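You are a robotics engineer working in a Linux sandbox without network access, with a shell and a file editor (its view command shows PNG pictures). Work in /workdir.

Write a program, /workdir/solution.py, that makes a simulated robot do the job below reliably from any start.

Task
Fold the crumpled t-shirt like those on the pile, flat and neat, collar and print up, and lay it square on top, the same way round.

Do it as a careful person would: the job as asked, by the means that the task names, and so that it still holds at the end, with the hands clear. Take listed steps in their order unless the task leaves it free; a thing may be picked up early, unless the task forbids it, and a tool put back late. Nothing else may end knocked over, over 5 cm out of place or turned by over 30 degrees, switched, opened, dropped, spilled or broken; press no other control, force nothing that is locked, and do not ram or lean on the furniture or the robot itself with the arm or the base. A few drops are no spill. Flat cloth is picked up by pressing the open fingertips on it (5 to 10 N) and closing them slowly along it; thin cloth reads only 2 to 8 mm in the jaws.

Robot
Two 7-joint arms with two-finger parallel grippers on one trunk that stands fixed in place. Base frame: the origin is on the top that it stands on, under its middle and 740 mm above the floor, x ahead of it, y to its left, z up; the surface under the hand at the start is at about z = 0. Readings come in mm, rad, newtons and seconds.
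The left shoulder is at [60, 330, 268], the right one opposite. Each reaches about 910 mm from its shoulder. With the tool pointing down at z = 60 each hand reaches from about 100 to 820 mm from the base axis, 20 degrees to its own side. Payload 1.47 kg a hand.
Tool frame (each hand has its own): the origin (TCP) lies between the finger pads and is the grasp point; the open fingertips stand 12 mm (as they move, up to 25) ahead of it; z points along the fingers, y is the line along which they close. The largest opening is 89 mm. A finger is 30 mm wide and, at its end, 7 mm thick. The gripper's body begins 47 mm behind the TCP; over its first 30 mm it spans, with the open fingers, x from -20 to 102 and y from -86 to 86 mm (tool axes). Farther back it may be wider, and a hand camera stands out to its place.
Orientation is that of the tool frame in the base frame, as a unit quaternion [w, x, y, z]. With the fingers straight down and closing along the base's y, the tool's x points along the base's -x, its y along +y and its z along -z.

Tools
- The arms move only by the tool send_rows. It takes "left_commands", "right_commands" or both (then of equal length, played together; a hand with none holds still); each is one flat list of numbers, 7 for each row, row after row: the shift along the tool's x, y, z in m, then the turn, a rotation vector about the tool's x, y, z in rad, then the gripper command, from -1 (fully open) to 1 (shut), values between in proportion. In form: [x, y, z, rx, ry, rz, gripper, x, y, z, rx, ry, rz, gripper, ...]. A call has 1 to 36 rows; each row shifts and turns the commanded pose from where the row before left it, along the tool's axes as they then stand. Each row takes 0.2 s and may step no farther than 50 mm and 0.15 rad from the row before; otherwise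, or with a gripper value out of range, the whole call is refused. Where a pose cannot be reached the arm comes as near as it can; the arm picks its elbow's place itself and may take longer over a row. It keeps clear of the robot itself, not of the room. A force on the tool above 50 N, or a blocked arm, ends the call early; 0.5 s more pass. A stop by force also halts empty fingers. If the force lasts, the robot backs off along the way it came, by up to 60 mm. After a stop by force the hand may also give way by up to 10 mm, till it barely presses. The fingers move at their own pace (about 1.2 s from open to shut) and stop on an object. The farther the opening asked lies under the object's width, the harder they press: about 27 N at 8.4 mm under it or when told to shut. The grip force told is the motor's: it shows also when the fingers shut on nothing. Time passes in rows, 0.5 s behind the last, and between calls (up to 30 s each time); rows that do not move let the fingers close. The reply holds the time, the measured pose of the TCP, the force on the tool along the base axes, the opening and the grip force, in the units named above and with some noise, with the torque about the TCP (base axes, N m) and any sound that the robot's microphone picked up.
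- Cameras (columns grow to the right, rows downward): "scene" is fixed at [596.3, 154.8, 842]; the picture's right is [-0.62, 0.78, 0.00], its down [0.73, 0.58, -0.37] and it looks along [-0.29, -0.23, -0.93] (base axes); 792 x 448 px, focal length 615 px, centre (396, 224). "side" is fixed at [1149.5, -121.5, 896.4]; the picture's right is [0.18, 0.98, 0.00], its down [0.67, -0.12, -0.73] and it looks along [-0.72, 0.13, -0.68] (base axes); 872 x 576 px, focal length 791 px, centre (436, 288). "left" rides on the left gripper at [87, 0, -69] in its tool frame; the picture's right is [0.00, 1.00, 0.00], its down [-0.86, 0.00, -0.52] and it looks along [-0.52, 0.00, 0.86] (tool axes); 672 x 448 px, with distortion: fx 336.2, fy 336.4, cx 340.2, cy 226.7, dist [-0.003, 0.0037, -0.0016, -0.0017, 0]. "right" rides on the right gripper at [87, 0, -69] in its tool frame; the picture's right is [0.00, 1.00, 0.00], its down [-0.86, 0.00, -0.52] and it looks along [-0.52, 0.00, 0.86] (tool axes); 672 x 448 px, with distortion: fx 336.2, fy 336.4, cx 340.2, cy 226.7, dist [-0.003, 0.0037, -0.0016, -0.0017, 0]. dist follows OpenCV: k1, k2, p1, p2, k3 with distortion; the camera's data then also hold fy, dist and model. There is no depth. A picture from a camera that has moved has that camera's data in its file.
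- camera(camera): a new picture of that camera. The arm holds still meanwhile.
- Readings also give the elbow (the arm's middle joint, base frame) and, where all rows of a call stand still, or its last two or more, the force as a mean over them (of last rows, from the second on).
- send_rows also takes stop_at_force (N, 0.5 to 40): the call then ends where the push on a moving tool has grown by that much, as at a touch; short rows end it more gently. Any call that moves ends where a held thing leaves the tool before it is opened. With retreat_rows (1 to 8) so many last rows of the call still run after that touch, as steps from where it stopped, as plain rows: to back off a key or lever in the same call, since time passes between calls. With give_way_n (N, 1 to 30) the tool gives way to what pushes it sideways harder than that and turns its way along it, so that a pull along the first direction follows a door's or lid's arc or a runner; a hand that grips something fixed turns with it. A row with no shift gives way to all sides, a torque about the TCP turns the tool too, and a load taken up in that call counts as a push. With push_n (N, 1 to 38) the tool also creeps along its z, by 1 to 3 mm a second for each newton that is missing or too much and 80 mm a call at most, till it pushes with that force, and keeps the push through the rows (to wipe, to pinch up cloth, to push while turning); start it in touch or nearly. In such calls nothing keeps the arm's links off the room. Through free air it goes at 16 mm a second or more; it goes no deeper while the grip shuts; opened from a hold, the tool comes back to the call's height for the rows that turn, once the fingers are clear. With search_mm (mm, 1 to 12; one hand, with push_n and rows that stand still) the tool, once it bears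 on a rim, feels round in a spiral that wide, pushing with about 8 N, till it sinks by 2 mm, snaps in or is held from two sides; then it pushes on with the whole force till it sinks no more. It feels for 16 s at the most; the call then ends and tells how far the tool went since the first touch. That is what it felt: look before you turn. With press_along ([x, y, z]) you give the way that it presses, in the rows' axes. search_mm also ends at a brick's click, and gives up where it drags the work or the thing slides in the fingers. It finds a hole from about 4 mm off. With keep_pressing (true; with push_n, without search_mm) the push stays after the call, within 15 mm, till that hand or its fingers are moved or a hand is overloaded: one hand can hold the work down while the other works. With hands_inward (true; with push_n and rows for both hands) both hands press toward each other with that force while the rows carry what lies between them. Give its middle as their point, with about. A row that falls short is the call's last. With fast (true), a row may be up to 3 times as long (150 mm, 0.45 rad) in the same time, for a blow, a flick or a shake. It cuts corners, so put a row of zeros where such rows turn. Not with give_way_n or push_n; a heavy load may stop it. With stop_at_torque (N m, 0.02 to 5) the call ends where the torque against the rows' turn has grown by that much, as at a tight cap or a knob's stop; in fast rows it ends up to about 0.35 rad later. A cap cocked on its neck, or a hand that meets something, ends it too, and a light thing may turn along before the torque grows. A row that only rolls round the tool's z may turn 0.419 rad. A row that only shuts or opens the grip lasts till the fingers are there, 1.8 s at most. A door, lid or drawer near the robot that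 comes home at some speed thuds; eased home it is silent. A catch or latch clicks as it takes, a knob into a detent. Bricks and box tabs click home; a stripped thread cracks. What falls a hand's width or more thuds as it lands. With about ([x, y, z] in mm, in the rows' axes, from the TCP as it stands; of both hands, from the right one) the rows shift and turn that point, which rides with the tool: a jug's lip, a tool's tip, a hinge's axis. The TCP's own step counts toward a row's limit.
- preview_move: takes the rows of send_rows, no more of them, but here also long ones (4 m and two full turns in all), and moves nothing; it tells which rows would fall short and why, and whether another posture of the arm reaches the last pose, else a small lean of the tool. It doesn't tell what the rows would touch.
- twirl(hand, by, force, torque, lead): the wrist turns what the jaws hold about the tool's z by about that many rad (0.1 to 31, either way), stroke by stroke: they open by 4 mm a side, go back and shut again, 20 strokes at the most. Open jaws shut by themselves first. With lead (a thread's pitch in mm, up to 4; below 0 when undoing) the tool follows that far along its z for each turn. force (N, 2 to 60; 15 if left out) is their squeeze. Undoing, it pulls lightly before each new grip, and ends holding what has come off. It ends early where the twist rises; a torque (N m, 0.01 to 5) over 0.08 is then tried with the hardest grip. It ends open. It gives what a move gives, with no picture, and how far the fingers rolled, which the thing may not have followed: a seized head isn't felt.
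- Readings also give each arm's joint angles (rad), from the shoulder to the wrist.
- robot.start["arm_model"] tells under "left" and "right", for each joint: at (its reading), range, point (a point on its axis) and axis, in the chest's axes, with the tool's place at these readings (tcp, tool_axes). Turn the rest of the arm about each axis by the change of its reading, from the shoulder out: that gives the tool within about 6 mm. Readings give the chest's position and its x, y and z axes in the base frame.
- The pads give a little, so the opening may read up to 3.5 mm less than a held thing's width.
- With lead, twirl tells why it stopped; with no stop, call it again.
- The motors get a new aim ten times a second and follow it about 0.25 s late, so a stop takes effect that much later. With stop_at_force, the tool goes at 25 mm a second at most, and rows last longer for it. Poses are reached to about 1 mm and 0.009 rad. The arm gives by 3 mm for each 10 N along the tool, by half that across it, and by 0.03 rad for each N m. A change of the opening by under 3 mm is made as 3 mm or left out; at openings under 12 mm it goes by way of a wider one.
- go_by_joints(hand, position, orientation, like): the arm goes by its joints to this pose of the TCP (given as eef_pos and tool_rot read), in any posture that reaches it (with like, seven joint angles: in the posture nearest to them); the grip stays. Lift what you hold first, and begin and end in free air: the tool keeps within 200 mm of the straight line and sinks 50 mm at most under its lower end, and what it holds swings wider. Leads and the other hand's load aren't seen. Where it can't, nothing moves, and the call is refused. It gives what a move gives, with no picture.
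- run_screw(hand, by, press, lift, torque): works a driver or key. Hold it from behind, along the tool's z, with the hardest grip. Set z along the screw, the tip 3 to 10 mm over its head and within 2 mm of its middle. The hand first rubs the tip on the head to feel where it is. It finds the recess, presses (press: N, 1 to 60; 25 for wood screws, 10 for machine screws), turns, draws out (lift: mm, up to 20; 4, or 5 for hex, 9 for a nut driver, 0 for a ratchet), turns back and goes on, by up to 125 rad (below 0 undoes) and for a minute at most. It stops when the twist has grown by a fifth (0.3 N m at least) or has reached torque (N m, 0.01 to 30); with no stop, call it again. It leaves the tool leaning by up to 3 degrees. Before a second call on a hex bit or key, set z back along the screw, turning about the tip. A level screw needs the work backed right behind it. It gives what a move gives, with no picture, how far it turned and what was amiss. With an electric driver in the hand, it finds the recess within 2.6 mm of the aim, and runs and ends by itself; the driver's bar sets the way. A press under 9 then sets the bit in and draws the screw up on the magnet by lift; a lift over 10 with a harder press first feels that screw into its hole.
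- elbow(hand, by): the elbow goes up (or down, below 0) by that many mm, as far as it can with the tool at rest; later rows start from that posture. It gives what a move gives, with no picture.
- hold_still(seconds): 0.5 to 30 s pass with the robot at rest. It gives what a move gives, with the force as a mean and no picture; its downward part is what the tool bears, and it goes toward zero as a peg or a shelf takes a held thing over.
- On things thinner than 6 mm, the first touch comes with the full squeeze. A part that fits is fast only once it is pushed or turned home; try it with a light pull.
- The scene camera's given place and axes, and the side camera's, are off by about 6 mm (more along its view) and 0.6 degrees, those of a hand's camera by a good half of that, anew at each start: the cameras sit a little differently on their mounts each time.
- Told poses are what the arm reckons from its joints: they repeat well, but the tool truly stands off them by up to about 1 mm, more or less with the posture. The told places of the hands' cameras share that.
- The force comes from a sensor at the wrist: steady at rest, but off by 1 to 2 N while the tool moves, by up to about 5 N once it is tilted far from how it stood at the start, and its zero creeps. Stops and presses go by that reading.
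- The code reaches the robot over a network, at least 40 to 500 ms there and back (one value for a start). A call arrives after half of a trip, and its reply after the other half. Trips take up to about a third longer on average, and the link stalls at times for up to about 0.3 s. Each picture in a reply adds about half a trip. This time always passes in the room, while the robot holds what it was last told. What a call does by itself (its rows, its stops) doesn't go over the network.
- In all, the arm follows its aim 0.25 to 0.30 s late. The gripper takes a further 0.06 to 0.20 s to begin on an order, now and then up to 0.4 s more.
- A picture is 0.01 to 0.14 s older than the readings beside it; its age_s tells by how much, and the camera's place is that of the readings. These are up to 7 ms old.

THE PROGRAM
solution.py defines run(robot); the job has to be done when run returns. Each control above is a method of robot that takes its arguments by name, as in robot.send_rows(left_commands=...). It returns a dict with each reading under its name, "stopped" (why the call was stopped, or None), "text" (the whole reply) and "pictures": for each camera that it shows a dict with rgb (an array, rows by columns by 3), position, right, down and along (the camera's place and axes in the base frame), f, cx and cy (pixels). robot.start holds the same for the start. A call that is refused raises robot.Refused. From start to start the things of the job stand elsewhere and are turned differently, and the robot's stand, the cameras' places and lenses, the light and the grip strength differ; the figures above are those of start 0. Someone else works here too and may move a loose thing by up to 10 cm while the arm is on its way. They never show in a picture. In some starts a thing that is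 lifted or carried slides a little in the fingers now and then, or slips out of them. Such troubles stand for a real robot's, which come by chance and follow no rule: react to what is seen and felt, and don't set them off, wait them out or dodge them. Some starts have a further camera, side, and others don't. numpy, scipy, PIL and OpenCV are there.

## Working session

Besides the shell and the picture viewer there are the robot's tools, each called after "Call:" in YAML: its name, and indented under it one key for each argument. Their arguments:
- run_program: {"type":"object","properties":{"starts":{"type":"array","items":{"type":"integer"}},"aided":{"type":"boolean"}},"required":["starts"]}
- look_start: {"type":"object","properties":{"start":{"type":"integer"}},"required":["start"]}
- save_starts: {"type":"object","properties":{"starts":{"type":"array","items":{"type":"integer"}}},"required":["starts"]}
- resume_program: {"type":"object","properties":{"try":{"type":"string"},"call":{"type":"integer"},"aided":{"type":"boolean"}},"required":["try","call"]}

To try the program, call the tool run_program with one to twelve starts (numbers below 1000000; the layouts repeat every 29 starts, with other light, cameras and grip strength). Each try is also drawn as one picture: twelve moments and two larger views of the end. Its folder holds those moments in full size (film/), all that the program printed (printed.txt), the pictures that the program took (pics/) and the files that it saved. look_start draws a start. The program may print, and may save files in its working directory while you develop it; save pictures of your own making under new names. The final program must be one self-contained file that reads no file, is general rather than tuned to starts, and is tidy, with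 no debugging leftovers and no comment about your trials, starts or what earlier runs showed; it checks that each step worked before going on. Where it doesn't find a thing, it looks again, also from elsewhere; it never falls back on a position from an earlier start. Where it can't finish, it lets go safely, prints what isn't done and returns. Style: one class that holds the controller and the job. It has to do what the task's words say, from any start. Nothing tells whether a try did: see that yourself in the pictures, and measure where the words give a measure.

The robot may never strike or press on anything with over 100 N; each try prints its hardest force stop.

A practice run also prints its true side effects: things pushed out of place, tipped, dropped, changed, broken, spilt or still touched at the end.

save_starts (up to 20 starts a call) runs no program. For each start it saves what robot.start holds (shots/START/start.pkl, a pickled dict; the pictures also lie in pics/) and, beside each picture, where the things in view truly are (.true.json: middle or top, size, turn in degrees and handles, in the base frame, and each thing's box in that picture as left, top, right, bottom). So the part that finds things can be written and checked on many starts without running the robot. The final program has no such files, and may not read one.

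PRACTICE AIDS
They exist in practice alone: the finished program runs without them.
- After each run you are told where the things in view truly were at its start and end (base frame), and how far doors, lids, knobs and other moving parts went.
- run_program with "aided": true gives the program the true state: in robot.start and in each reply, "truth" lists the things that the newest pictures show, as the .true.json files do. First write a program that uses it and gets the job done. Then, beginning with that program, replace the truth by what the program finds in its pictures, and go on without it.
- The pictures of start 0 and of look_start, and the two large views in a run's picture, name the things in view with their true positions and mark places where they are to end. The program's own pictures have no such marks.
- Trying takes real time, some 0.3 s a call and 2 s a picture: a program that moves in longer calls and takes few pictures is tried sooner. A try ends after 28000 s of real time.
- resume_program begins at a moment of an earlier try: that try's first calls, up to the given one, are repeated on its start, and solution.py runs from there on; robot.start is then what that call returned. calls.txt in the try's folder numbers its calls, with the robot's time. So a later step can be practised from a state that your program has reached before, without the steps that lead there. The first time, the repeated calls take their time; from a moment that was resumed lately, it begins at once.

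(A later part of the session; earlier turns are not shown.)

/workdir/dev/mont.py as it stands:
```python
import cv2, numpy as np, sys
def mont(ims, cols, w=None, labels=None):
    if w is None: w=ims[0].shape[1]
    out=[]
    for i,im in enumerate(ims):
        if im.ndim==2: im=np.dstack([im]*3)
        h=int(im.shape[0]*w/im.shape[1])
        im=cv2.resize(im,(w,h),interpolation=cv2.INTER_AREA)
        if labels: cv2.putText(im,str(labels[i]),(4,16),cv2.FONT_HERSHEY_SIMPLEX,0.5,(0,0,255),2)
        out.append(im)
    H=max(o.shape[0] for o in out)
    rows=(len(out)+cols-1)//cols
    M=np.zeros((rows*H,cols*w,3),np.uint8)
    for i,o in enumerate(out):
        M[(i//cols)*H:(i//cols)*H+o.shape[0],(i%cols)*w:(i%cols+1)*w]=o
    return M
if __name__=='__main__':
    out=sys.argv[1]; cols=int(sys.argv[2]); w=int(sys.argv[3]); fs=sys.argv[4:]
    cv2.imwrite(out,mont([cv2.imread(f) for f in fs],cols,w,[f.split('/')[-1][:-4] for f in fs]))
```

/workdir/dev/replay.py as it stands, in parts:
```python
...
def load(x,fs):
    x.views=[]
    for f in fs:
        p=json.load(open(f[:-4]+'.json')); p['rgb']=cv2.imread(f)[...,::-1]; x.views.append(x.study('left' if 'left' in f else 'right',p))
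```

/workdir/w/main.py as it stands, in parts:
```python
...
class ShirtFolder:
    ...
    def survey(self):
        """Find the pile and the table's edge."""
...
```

View /tmp/a.png

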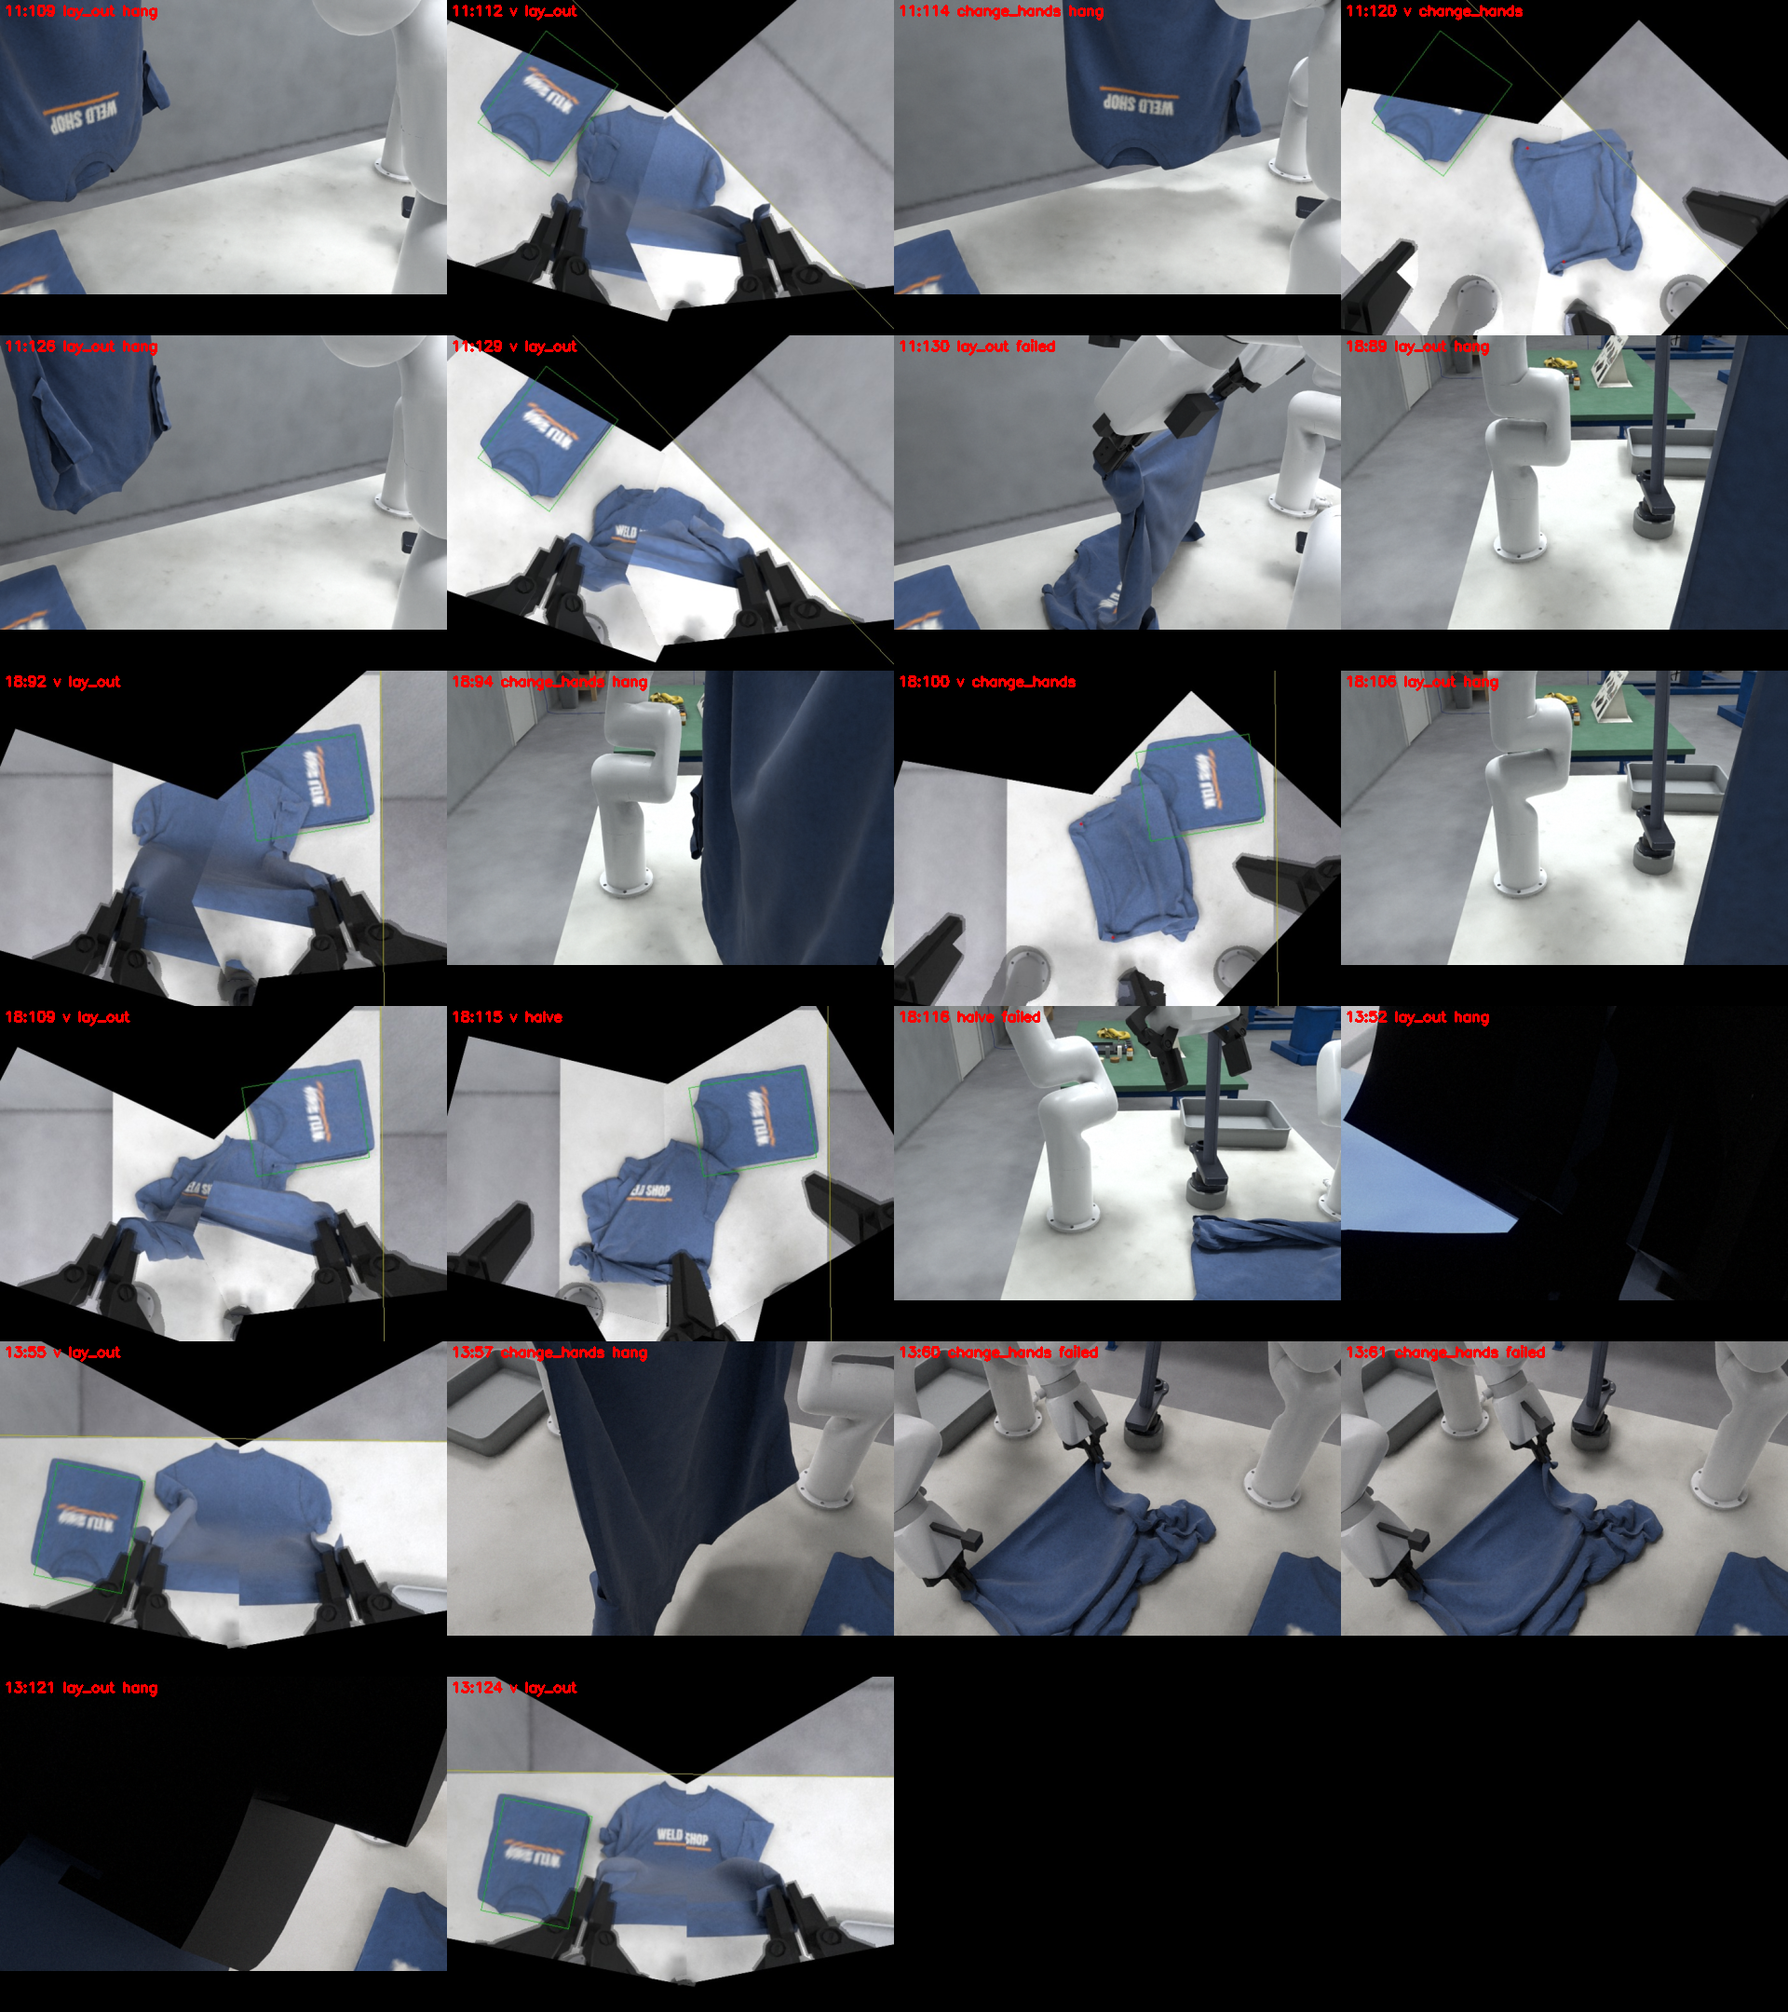

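```bash
cd /workdir; python3 - <<'EOF'
import json,numpy as np,cv2,sys,glob
sys.path.insert(0,'dev')
from mont import mont
L=json.load(open('dev/layouts.json'))
print(type(L)); 
for k in (L if isinstance(L,dict) else range(len(L))):
    l=L[k]; print(k,{a:(np.round(b).tolist() if not isinstance(b,str) else b) for a,b in l.items() if a in('pile','yaw','edge','ang','angle','shirt','v','rot')})
    if str(k)=='0': print(l)
ims=[];labs=[]
for s in (20,19,1,7,12,9):
    f=sorted(glob.glob(f'runs/021_start{s}/v00*survey.jpg'))[0]; ims.append(cv2.imread(f)); labs.append(str(s))
cv2.imwrite('/tmp/a.png',mont(ims,3,640,labs))
EOF
sed -n 50,75p w/mock.py
```

```text
<class 'dict'>
0 {'ang': 0, 'edge': 744.0, 'pile': [494.0, 420.0], 'yaw': 92.0}
{'ang': 0, 'edge': 744.0, 'pile': [494.0, 420.0], 'yaw': 92.0, 'heap': [550.0, 38.0]}
1 {'ang': 45, 'edge': 350.0, 'pile': [483.0, 410.0], 'yaw': 35.0}
2 {'ang': 45, 'edge': 602.0, 'pile': [717.0, 341.0], 'yaw': 56.0}
3 {'ang': 45, 'edge': 552.0, 'pile': [699.0, 350.0], 'yaw': 28.0}
4 {'ang': 45, 'edge': 494.0, 'pile': [600.0, 359.0], 'yaw': 49.0}
5 {'ang': 45, 'edge': 546.0, 'pile': [603.0, 247.0], 'yaw': 42.0}
6 {'ang': 45, 'edge': 450.0, 'pile': [628.0, 328.0], 'yaw': 39.0}
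7 {'ang': 45, 'edge': 396.0, 'pile': [573.0, 362.0], 'yaw': 46.0}
8 {'ang': 45, 'edge': 550.0, 'pile': [637.0, 283.0], 'yaw': 31.0}
9 {'ang': 45, 'edge': 546.0, 'pile': [740, 360], 'yaw': 57}
10 {'ang': 45, 'edge': 450.0, 'pile': [578.0, 318.0], 'yaw': 61.0}
11 {'ang': 45, 'edge': 448.0, 'pile': [674.0, 444.0], 'yaw': 50.0}
12 {'ang': 45, 'edge': 398.0, 'pile': [560.0, 492.0], 'yaw': 58.0}
13 {'ang': 0, 'edge': 710.0, 'pile': [414.0, 477.0], 'yaw': 76.0}
14 {'ang': 45, 'edge': 598.0, 'pile': [668.0, 319.0], 'yaw': 42.0}
15 {'ang': 45, 'edge': 500.0, 'pile': [674.0, 364.0], 'yaw': 40.0}
16 {'ang': 45, 'edge': 500.0, 'pile': [728, 356], 'yaw': 44}
17 {'ang': 0, 'edge': 746.0, 'pile': [492.0, 332.0], 'yaw': 94.0}
18 {'ang': 90, 'edge': 446.0, 'pile': [636.0, -207.0], 'yaw': 7.0}
19 {'ang': 45, 'edge': 446.0, 'pile': [453.0, 282.0], 'yaw': 45.0}
20 {'ang': 45, 'edge': 394.0, 'pile': [416.0, 274.0], 'yaw': 48.0}
21 {'ang': 45, 'edge': 598.0, 'pile': [608.0, 197.0], 'yaw': 54.0}
22 {'ang': 45, 'edge': 448.0, 'pile': [652.0, 377.0], 'yaw': 52.0}
23 {'ang': 0, 'edge': 752.0, 'pile': [479.0, 420.0], 'yaw': 77.0}
24 {'ang': 45, 'edge': 596.0, 'pile': [626.0, 220.0], 'yaw': 45.0}
25 {'ang': 0, 'edge': 758.0, 'pile': [493.0, 323.0], 'yaw': 81.0}
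26 {'ang': 0, 'edge': 746.0, 'pile': [401.0, 357.0], 'yaw': 82.0}
27 {'ang': 45, 'edge': 548.0, 'pile': [725, 379], 'yaw': 64}
28 {'ang': 45, 'edge': 596.0, 'pile': [640, 315], 'yaw': 40}
            pen=f+2-x[:,2]; m=pen>0; x[m,2]=f[m]+2
            t=x[m,:2]-x0[m,:2]; n=np.linalg.norm(t,axis=1)+1e-9; x[m,:2]-=t*np.minimum(1,1.5*np.minimum(pen[m],3)/n)[:,None]
        s.v=(x-x0)/dt; s.x=x; s.quiet=0 if s.pins else s.quiet+1
class Refused(Exception): pass
class Robot:
    Refused=Refused
    def __init__(s,n,seed=0):
        st=pickle.load(open(f'/workdir/shots/{n}/start.pkl','rb')); s.st=st; s.L=json.load(open('/workdir/dev/layouts.json'))[str(n%29)]
        s.arm={h:Arm(st,h) for h in H}; s.q={h:np.array(st[h+'_joint angles']) for h in H}; s.w={h:89. for h in H}; s.t=0; s.n=0; s.short=[]
        s.cloth=Cloth(np.array(s.L['heap']),np.random.default_rng(seed+n))
        a=np.radians(90 if s.L['ang']==0 else 45 if s.L['ang']==45 else 0); s.u=np.array([np.cos(a),np.sin(a)]); s.v=np.array([s.u[1],-s.u[0]])
        a=np.radians(s.L['yaw']); s.pu=np.array([np.cos(a),np.sin(a)]); s.pv=np.array([s.pu[1],-s.pu[0]]); s.pc=np.array(s.L['pile'],float)
        s.start=dict(st); s.start.update(s.read()); pass
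        s.start['pictures']={c:s.render(c) for c in st['pictures']}
    def floor(s,x):
        d=x[:,:2]-s.pc; m=np.minimum(143-np.abs(d@s.pu),186-np.abs(d@s.pv))
        return np.where(x[:,:2]@s.v>s.L['edge'],-740,np.clip(m+20,0,20)*2)
    def pose(s,h): x,X,_,_=s.arm[h].fk(s.q[h]); return x,Rot.from_matrix(X)
    def tip(s,h): x,R=s.pose(h); return x+R.apply([0,0,24])
    def tension(s):
        p=s.cloth.pins
        if len(p)<2: return 0
        return max(0,np.linalg.norm(s.tip('left')-s.tip('right'))-np.linalg.norm(s.cloth.uv[p['left'][0][0]]-s.cloth.uv[p['right'][0][0]])+5)*0.15
    def read(s,stopped=None,text=''):
        r=dict(stopped=stopped,text=text,clock=round(s.t,1),pictures={})
        for h in H:
```

View /tmp/a.png

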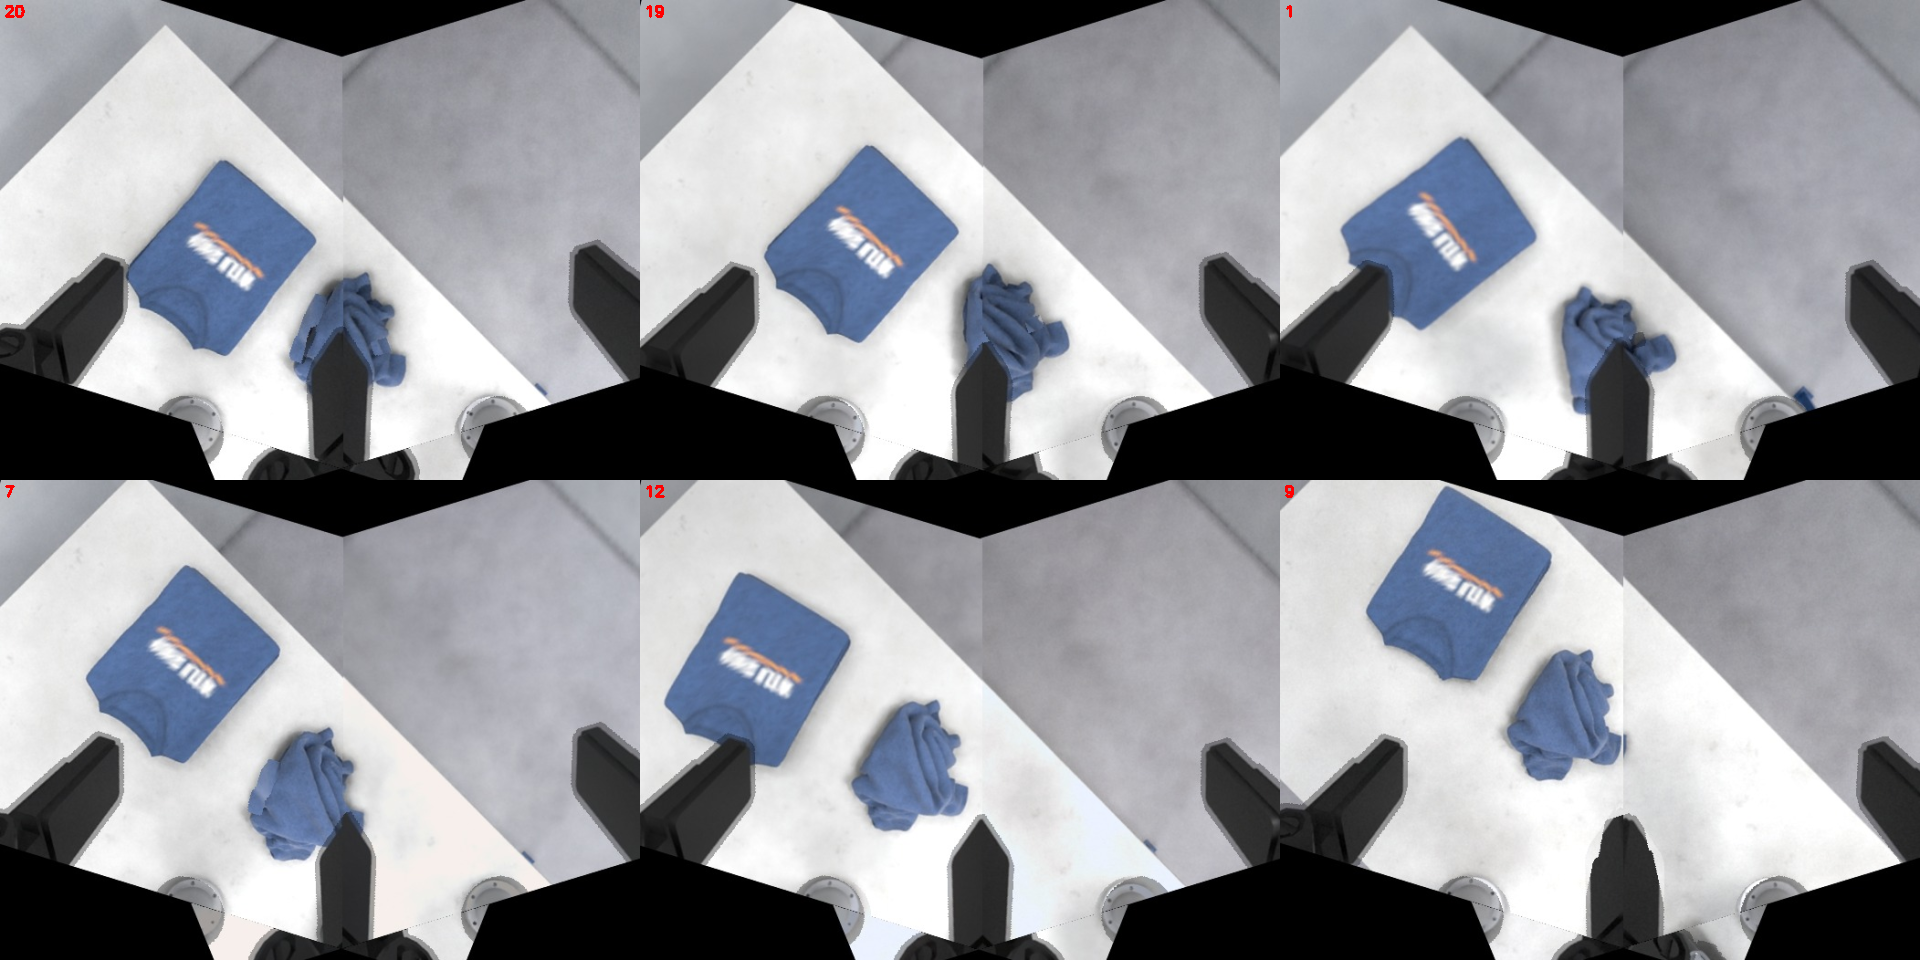

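```bash
cd /workdir/w; wc -l main.py; sed -n 1,420p main.py
```

```text
1073 main.py
"""Fold the crumpled t-shirt and lay it on the pile.

The shirt is opened by its lowest tips, laid out by its hem and halved. Then it is hung from one crease and laid on the
pile with both sides turned under. Each of these is a pinch, a taut hang and a drape. A pile that one hand can't reach
across is slid toward that hand for the last step, and slid back afterwards.

Places in the plane are complex numbers x + iy in mm. A frame is (origin, unit direction); a shirt's frame starts on
the orange line of its print and points to the collar. A hand's state is [x, y, z, heading, lean x, lean y]: where
its fingertips are, and how it is rolled and tilted, in degrees.
"""
import cv2
import numpy as np
from scipy import ndimage
from scipy.spatial.transform import Rotation

HANDS = ("left", "right")
UP = np.array([0.0, 0.0, 1.0])
TIP = 24.0              # fingertips ahead of the TCP
OPEN = 89.0             # widest opening
PATIENCE = 900.0        # seconds after which no new attempt is begun
ATTEMPTS = 10
TROUBLE = (RuntimeError, ValueError, IndexError, ArithmeticError)

# The shirt in its own frame.
COLLAR, SHOULDER, FOLD, HEM = 225.0, 187.0, -135.0, -460.0
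SIDE, SLEEVE = 230.0, 365.0
CREASE = 139.0          # from the middle to where a side is turned under

# The pile in the frame of its top shirt.
PILE_MIDDLE, PILE_LENGTH, PILE_WIDTH, PILE_TOP = 40.0, 360.0, 280.0, 40.0

# Folding it onto the pile.
CENTRE = 11.0           # the drape is aimed this far aside, since the cloth falls short of the hands
BEYOND = 12.0           # how far the hands go past the far crease
REACH = 908.0           # of the fingertips from the shoulder, with the hand leaning


def unit(angle):
    return np.exp(1j * np.radians(angle))


def azimuth(place):
    return np.degrees(np.angle(place))


def wrap(angle):
    return (angle + 180.0) % 360.0 - 180.0


def norm(vector):
    return np.linalg.norm(vector, axis=-1)


def flat(point):
    point = np.asarray(point, float)
    return point[..., 0] + 1j * point[..., 1]


def solid(place, z):
    return np.stack(np.broadcast_arrays(np.real(place), np.imag(place), z), -1)


def stance(place, z, heading, lean=0j):
    return np.stack(np.broadcast_arrays(np.real(place), np.imag(place), z, heading, np.real(lean), np.imag(lean)), -1)


def patch(x0, x1, y0, y1, step):
    """A grid of places."""
    return np.arange(x0, x1 + 1e-6, step)[:, None] + 1j * np.arange(y0, y1 + 1e-6, step)


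def world(frame, local):
    return frame[0] + frame[1] * local


def local(frame, place):
    return (place - frame[0]) / frame[1]


def excess(amount):
    """A cost that is nil below zero and grows ever faster above."""
    return np.maximum(amount, 0) ** 2 / 40


def other(hand):
    return HANDS[hand == "left"]


class ShirtFolder:
    """The controller and the job. A step that doesn't work raises RuntimeError."""

    def __init__(self, robot):
        self.robot = robot
        self.now = robot.start
        self.grip = dict.fromkeys(HANDS, OPEN)
        chest = np.array(robot.start["chest axes"], float).T
        models = robot.start["arm_model"]
        self.shoulder = {h: chest @ models[h]["point"][0] + robot.start["chest position"] for h in HANDS}
        self.sense = {h: np.sign(models[h]["axis"][0][2]) for h in HANDS}
        self.white, self.views = {}, []
        self.pile = None        # frame of the pile's top shirt
        self.home = None        # frame from which the pile was drawn in, as long as it is away
        self.brink = None       # frame on the table's far edge, pointing outward
        self.middle = 380 + 0j  # the middle of the free part of the table
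        self.shirt = None       # frame in which the shirt was last laid
        self.stacked = False    # whether the shirt has been brought over the pile

    def call(self, name, **arguments):
        try:
            reply = getattr(self.robot, name)(**arguments)
        except self.robot.Refused as refusal:
            raise RuntimeError(f"{name} was refused: {refusal}") from None
        if "left_eef_pos" in reply:
            self.now = reply
        return reply

    # ------------------------------------------------------------------ the arms' geometry

    def axes(self, hand):
        w, x, y, z = self.now[hand + "_tool_rot"]
        return Rotation.from_quat([x, y, z, w])

    def tip(self, hand):
        return np.array(self.now[hand + "_eef_pos"], float) + self.axes(hand).apply(TIP * UP)

    def width(self, hand):
        return self.now[hand + "_width"]

    def holds(self, hand):
        return self.grip[hand] == 0 and self.width(hand) > 0.8

    def bearing(self, hand, place):
        return azimuth(place - flat(self.shoulder[hand]))

    def state(self, hand):
        axes, tip = self.axes(hand), self.tip(hand)
        z = axes.apply(UP)
        lean = unit(azimuth(flat(z))) * np.degrees(np.arccos(np.clip(-z[2], -1, 1)))
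        heading = azimuth(flat((self.tilt(lean).inv() * axes).apply([1, 0, 0])))
        bearing = self.bearing(hand, flat(tip))
        return stance(flat(tip), tip[2], bearing + wrap(heading - bearing), lean)

    @staticmethod
    def tilt(lean):
        return Rotation.from_rotvec(solid(-1j * lean, 0), degrees=True)

    def poses(self, states):
        """The TCP's positions and rotations."""
        roll = Rotation.from_euler("zx", np.c_[-states[:, 3], np.full(len(states), 180)], degrees=True)
        axes = self.tilt(flat(states[:, 4:])) * roll
        return states[:, :3] - axes.apply(TIP * UP), axes

    def wrist(self, hand, states):
        """Where the wrist joint and the flange are."""
        lean = flat(states[..., 4:]) * np.pi / 180
        z = solid(lean * np.sinc(abs(lean) / np.pi), -np.cos(abs(lean)))
        flange = states[..., :3] - (247 + TIP) * z
        offset = np.cross(z, solid(unit(self.bearing(hand, flat(states[..., :3] - 100 * z)) + 90), 0))
        return flange - 76 * offset / np.maximum(norm(offset), 1e-6)[..., None], flange

    def strain(self, hand, states):
        """By how many mm the wrist is outside the shell in which the arm moves freely."""
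        d = self.wrist(hand, states)[0] - self.shoulder[hand]
        return (np.maximum(norm(d) - 622, 0) + np.maximum(205 - norm(d), 0)
                + np.maximum(np.minimum(150 - abs(flat(d)), 260 - d[..., 2]), 0))

    def reachable(self, hand, states):
        """The states with as much lean added, away from the shoulder or toward it, as the reach asks."""
        states = np.array(states, float, ndmin=2)
        extra = np.arange(-35.0, 120.0)
        options = states[:, None] + stance(0j, 0, 0, extra * unit(self.bearing(hand, flat(states)))[:, None])
        return options[np.arange(len(states)), np.argmin(self.strain(hand, options) + 0.25 * abs(extra), 1)]

    def body(self, hand, states, elbow=None):
        """Centres and radii of spheres that cover the arm; the last four are the gripper."""
        tcp, axes = self.poses(states)
        wrist, flange = self.wrist(hand, states)
        shoulder = np.broadcast_to(self.shoulder[hand], wrist.shape)
        if elbow is None:
            d = wrist - shoulder
            reach = np.minimum(norm(d), 648)
            bend = np.arccos(np.clip((298 ** 2 + reach ** 2 - 351 ** 2) / (2 * 298 * reach), -1, 1))
            pitch = np.arctan2(d[:, 2], abs(flat(d))) + bend
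            elbow = shoulder + 298 * solid(unit(azimuth(flat(d))) * np.cos(pitch), np.sin(pitch))
        links = ((shoulder * [1, 1, 0.1], shoulder, 4, 66), (shoulder, elbow, 5, 68), (elbow, wrist, 6, 58),
                 (flange, flange + (tcp - flange) * 0.62, 4, 46))
        spheres = [(a + (b - a) * t, radius) for a, b, count, radius in links for t in np.linspace(0, 1, count)]
        spheres += [(tcp + axes.apply(point), 31) for point in ((0, 45, -55), (0, -45, -55), (76, 0, -70), (0, 0, 0))]
        return np.stack([centre for centre, _ in spheres], 1), np.array([radius for _, radius in spheres])

    def gap(self, left, right):
        """The gap between the arms for each pair of states."""
        (a, ra), (b, rb) = self.body("left", left), self.body("right", right)
        return (norm(a[:, :, None] - b[:, None]) - ra[:, None] - rb).min((1, 2))

    def clearance(self, left, right):
        """The gap between the arms, or between one of them and the mast, whichever is less."""
        gap = self.gap(left, right)
        for centres, radii in (self.body("left", left), self.body("right", right)):
            gap = np.minimum(gap, (abs(flat(centres)) - radii - np.where(centres[..., 2] < 130, 35, 0)).min(1))
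        return gap

    def depth(self, states, opening):
        """How far the lowest part of a tilted gripper lies under the middle of its fingertips."""
        parts = [(x, y * side, z) for side in (1, -1) for x, y, z in (
            (15, opening / 2 + 7, 0), (-15, opening / 2 + 7, 0), (102, 25, -71), (-20, 50 + 0.4 * opening, -71),
            (20, 50 + 0.4 * opening, -71), (-46, 0, -150))]
        return -(self.poses(states)[1].as_matrix()[:, 2] @ np.transpose(parts)).min(1)

    # ------------------------------------------------------------------ motion

    def tracks(self, paths, step):
        """Cut the hands' paths through their way points into rows that they run together."""
        last = {h: self.state(h) for h in paths}
        tracks = {h: [] for h in paths}
        for k in range(max(map(len, paths.values()))):
            dense, effort = {}, 1e-6
            for h, path in paths.items():
                goal = np.array(path[min(k, len(path) - 1)], float)
                bearing = self.bearing(h, flat(goal))
                goal[3] = bearing + wrap(goal[3] - bearing)
                dense[h] = self.reachable(h, np.linspace(last[h], goal, 41))
                dense[h][0] = tracks[h][-1][-1] if k else last[h]
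                last[h] = goal
                tcp, axes = self.poses(dense[h])
                turns = (axes[:-1].inv() * axes[1:]).magnitude()
                effort = np.maximum(effort, np.maximum(norm(np.diff(tcp, axis=0)) / step, turns / 0.14))
            effort = np.r_[0, np.cumsum(effort)]
            marks = np.linspace(0, effort[-1], int(np.ceil(effort[-1])) + 1)[1:]
            for h in paths:
                tracks[h].append(np.stack([np.interp(marks, effort, column) for column in dense[h].T], 1))
        return {h: np.vstack(parts) for h, parts in tracks.items()}

    def rows(self, hand, track):
        here, turned, rows = np.array(self.now[hand + "_eef_pos"], float), self.axes(hand), []
        tcp, axes = self.poses(track)
        for k in range(len(track)):
            shift, turn = turned.inv().apply(tcp[k] - here), (turned.inv() * axes[k]).as_rotvec()
            shift, turn = shift * min(1, 49.8 / (norm(shift) + 1e-9)), turn * min(1, 0.149 / (norm(turn) + 1e-9))
            rows += [*shift / 1000, *turn, 1 - 2 * self.grip[hand] / OPEN]
            here, turned = here + turned.apply(shift), turned * Rotation.from_rotvec(turn)
        return [float(value) for value in rows]

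    def move(self, paths, step=47.0, rest=0, slack=15.0, **options):
        """Run the hands through their way points, skipping rows that fall short; they must end within slack mm."""
        tracks = {h: np.vstack([t] + [t[-1]] * rest) for h, t in self.tracks(paths, step).items()}
        gaps = self.gap(*np.broadcast_arrays(*(tracks.get(h, self.state(h)[None]) for h in HANDS)))
        if gaps.min() < min(gaps[0], 0) - 15:
            raise RuntimeError("the arms would meet")
        for _ in range(10):
            part = {h: track[:35] for h, track in tracks.items()}
            reply = self.call("send_rows", **{h + "_commands": self.rows(h, t) for h, t in part.items()}, **options)
            for h in HANDS:
                if self.grip[h] == 0 and not self.holds(h):
                    self.grip[h] = 60
                    raise RuntimeError(f"the cloth left the {h} hand")
            if reply["stopped"]:
                if "stop_at_force" in options:
                    return
                raise RuntimeError("a move was stopped: " + reply["stopped"])
            misses = np.max([norm((t - self.state(h)) * [1, 1, 1, 2, 2, 2]) for h, t in part.items()], 0)
            done = len(misses) if misses[-1] < 10 else np.argmin(misses) + 2
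            if done >= len(next(iter(tracks.values()))):
                break
            tracks = {h: track[done:] for h, track in tracks.items()}
        if max(norm(self.tip(h) - track[-1, :3]) for h, track in tracks.items()) > slack:
            raise RuntimeError("a hand fell short of its goal")

    def fingers(self, hands, openings, **options):
        """Set the fingers to one opening after the other, with the hands at rest."""
        rows = [float(value) for opening in openings for value in (0, 0, 0, 0, 0, 0, 1 - 2 * opening / OPEN)]
        self.grip.update(dict.fromkeys(hands, openings[-1]))
        self.call("send_rows", **{h + "_commands": rows for h in hands}, **options)

    def unwind(self, hand):
        """Go by the joints to a lookout in front of the shoulder, with the elbow up and the wrist unwound."""
        goal = self.upright(hand, flat(self.shoulder[hand]) + 345 * unit(-17 if hand == "left" else 17), 520, 36)
        tcp, axes = self.poses(goal[None])
        like = np.array([np.radians(goal[3]) * self.sense[hand], 0, 0, 1.7, 0, 1, 0])
        self.call("go_by_joints", hand=hand, position=tcp[0].tolist(),
                  orientation=np.roll(axes.as_quat()[0], 1).tolist(), like=like.tolist())

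    def wound(self, hand):
        joints = self.now[hand + "_joint angles"]
        return abs(joints[2]) > 1.1 or abs(joints[4]) > 1.5

    def upright(self, hand, place, z, lean=0.0):
        """The state with the wrist unwound and the fingers tilted away from the shoulder."""
        bearing = self.bearing(hand, place)
        return stance(place, z, bearing, lean * unit(bearing))

    def berth(self, hand):
        """Where a hand waits."""
        return flat(self.shoulder[hand]) + 330 * unit(15 if hand == "left" else -15)

    def waiting(self, hand):
        return self.upright(hand, self.berth(hand), 470, 31)

    def make_way(self, hand):
        """Send the other hand to wait, so that this one can work alone."""
        self.move({other(hand): [self.waiting(other(hand))]}, slack=80)

    def pair(self):
        """The middle between the hands, the azimuth from the right to the left one and their distance."""
        left, right = flat(self.tip("left")), flat(self.tip("right"))
        return (left + right) / 2, 90 + wrap(azimuth(left - right) - 90), abs(left - right)

    @staticmethod
    def apart(places, distance):
        """The shifts that bring the hands from these places to at least this distance from each other."""
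        middle = np.mean(list(places.values()))
        return {h: unit(azimuth(place - middle)) * max(distance / 2 - abs(place - middle), 0) * (len(places) - 1)
                for h, place in places.items()}

    def splay(self, angle, span):
        """The leans of both hands that keep their bodies and cameras apart when their holds are close."""
        inward = np.array([-1, 1])
        facing = inward * unit(np.array([self.state(h)[3] for h in HANDS]) - self.pair()[1]).real
        return inward * unit(angle) * np.clip((210 - span) / 3, 0, 28) * (0.65 + 0.35 * facing)

    def carry(self, ways, **options):
        """Move both hands as one, through (middle, azimuth, distance, z, lean); the last two may be given per hand."""
        last = [*self.pair(), np.array([self.tip(h)[2] for h in HANDS]), ways[0][4]]
        twist = {h: self.state(h)[3] - last[1] for h in HANDS}
        paths = {h: [] for h in HANDS}
        for way in ways:
            count = int(abs(way[1] - last[1]) // 18) + 1
            for t in np.linspace(0, 1, count + 1)[1:]:
                middle, angle, span, heights, leans = (a + (b - a) * t for a, b in zip(last, way))
                for h, side, z, lean in np.broadcast(HANDS, (0.5, -0.5), heights, leans + self.splay(angle, span)):
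                    place = middle + unit(angle) * span * side
                    bearing = self.bearing(h, place)
                    paths[h].append(stance(place, z, bearing + np.clip(angle + twist[h] - bearing, -155, 155), lean))
            last = way
        self.move(paths, **options)

    # ------------------------------------------------------------------ pinching

    def stances(self, hand, place, floor, ridge, goal, turn):
        """Costs and states for pinching up a ridge of this azimuth, which is then turned and brought to the goal."""
        heading, skew, lean = (grid.ravel() for grid in np.meshgrid(
            [ridge, ridge + 180], [0, -20, 20, -40, 40], [-15, -8, 0, 10, 20, 30, 38, 45, 52]))
        bearing = self.bearing(hand, place)
        heading = bearing + wrap(heading + skew - bearing)
        states = stance(place, floor, heading, lean * unit(heading))
        roll = np.maximum(abs(heading - bearing), abs(heading + turn - self.bearing(hand, goal)))
        cost = 2 * abs(skew) + abs(lean) + 3 * self.strain(hand, states) + 0.1 * roll + 4 * np.maximum(roll - 150, 0)
        arrival = self.reachable(hand, stance(goal, PILE_TOP, heading + turn))
        return cost + np.maximum(self.depth(arrival, 34) - 20, 0), states

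    def pinch(self, places, ridge, goals=None, opening=42.0, force=7.0, thickness=6.0, least=0.0):
        """Press the open fingertips on the cloth at these places and close them along it; tell where they hold it.

        A hand that gets less than `least` mm of cloth tries again, a little farther in."""
        goals = goals or places
        turn = 0.0
        if len(places) == 2:
            turn = np.diff([wrap(azimuth(p["left"] - p["right"]) - 90) for p in (places, goals)])[0]
        costs, states = {}, {}
        for h in HANDS:
            costs[h], states[h] = np.zeros(1), self.state(h)[None]
            if h in places:
                floor = PILE_TOP * (self.on_pile(places[h]) > -25)
                cost, options = self.stances(h, places[h], floor, ridge, goals[h], turn)
                if len(places) == 2:
                    cost -= 15 * (unit(options[:, 3]) / unit(azimuth(places[h] - places[other(h)]))).real
                best = np.argsort(cost)[:24]
                costs[h], states[h] = cost[best], options[best]
        i, j = np.indices((len(costs["left"]), len(costs["right"]))).reshape(2, -1)
        gap = self.clearance(states["left"][i], states["right"][j])
        k = np.argmin(costs["left"][i] + costs["right"][j] + 0.3 * np.maximum(90 - gap, 0) + 5 * np.maximum(25 - gap, 0))
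        todo, places = {h: states[h][index[k]] for h, index in zip(HANDS, (i, j)) if h in places}, dict(places)
        for attempt in range(3):
            wide = min(opening + 12 * attempt, OPEN)
            self.grip.update(dict.fromkeys(todo, wide))
            shifts = self.apart({h: places[h] for h in todo}, 250)
            self.move({h: [state + stance(shift, thickness + self.depth(state[None], wide)[0] + rise, 0)
                           for shift, rise in ((shifts[h], 65), (0j, 10))] for h, state in todo.items()})
            closing = [wide] * 5 + list(np.linspace(wide, 12, 1 + int((wide - 12) / 9.9))[1:]) + [0]
            if len(todo) == 2 and all(norm(state[4:]) < 12 for state in todo.values()):
                self.fingers(todo, closing, push_n=force + attempt)
            else:
                for h in todo:
                    self.fingers([h], closing, push_n=force + attempt, press_along=self.axes(h).inv().apply(-UP).tolist())
            todo = {h: state for h, state in todo.items() if not self.holds(h) or self.width(h) < least * (attempt == 0)}
            if not todo:
                return places
            self.fingers(todo, [wide])
            for h in todo:
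                inward = 12 * unit(azimuth(places[other(h)] - places[h]) if len(places) == 2 else ridge)
                todo[h], places[h] = todo[h] + stance(inward, 0, 0), places[h] + inward
        raise RuntimeError("a pinch stays empty")

    def release(self, hands, sweep=0j, opening=34.0):
        """Let go, brush the pinched ridge over by sweep, and rise."""
        self.fingers(hands, [opening])
        ends = {h: self.state(h) + stance(sweep, 2, 0) for h in hands}
        shifts = self.apart({h: flat(end) for h, end in ends.items()}, 230)
        self.move({h: [end, end + stance(0.1 * sweep, 30, 0), end * [1, 1, 1, 1, 0.6, 0.6] + stance(shifts[h], 90, 0)]
                   for h, end in ends.items()}, slack=80)

    def stretch(self, limit, pull):
        """Draw the hands apart until the cloth between them is taut."""
        middle, angle, _ = self.pair()
        self.carry([(middle, angle, limit, self.tip("left")[2], 0j)], step=25, stop_at_force=pull, slack=80)
        return self.pair()[2]

    # ------------------------------------------------------------------ seeing

    @staticmethod
    def project(picture, points):
        """Columns, rows and depths of points in a picture."""
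        d = points - np.asarray(picture["position"])
        depth = np.maximum(d @ np.asarray(picture["along"]), 1e-3)
        x, y = (np.clip(d @ np.asarray(picture[axis]) / depth, -3, 3) for axis in ("right", "down"))
        k1, k2, p1, p2, k3 = picture.get("dist", (0,) * 5)
        r2 = np.minimum(x * x + y * y, 4)
        s = 1 + k1 * r2 + k2 * r2 ** 2 + k3 * r2 ** 3
        x, y = x * s + 2 * p1 * x * y + p2 * (r2 + 2 * x * x), y * s + p1 * (r2 + 2 * y * y) + 2 * p2 * x * y
        return x * picture["f"] + picture["cx"], y * picture.get("fy", picture["f"]) + picture["cy"], depth
```

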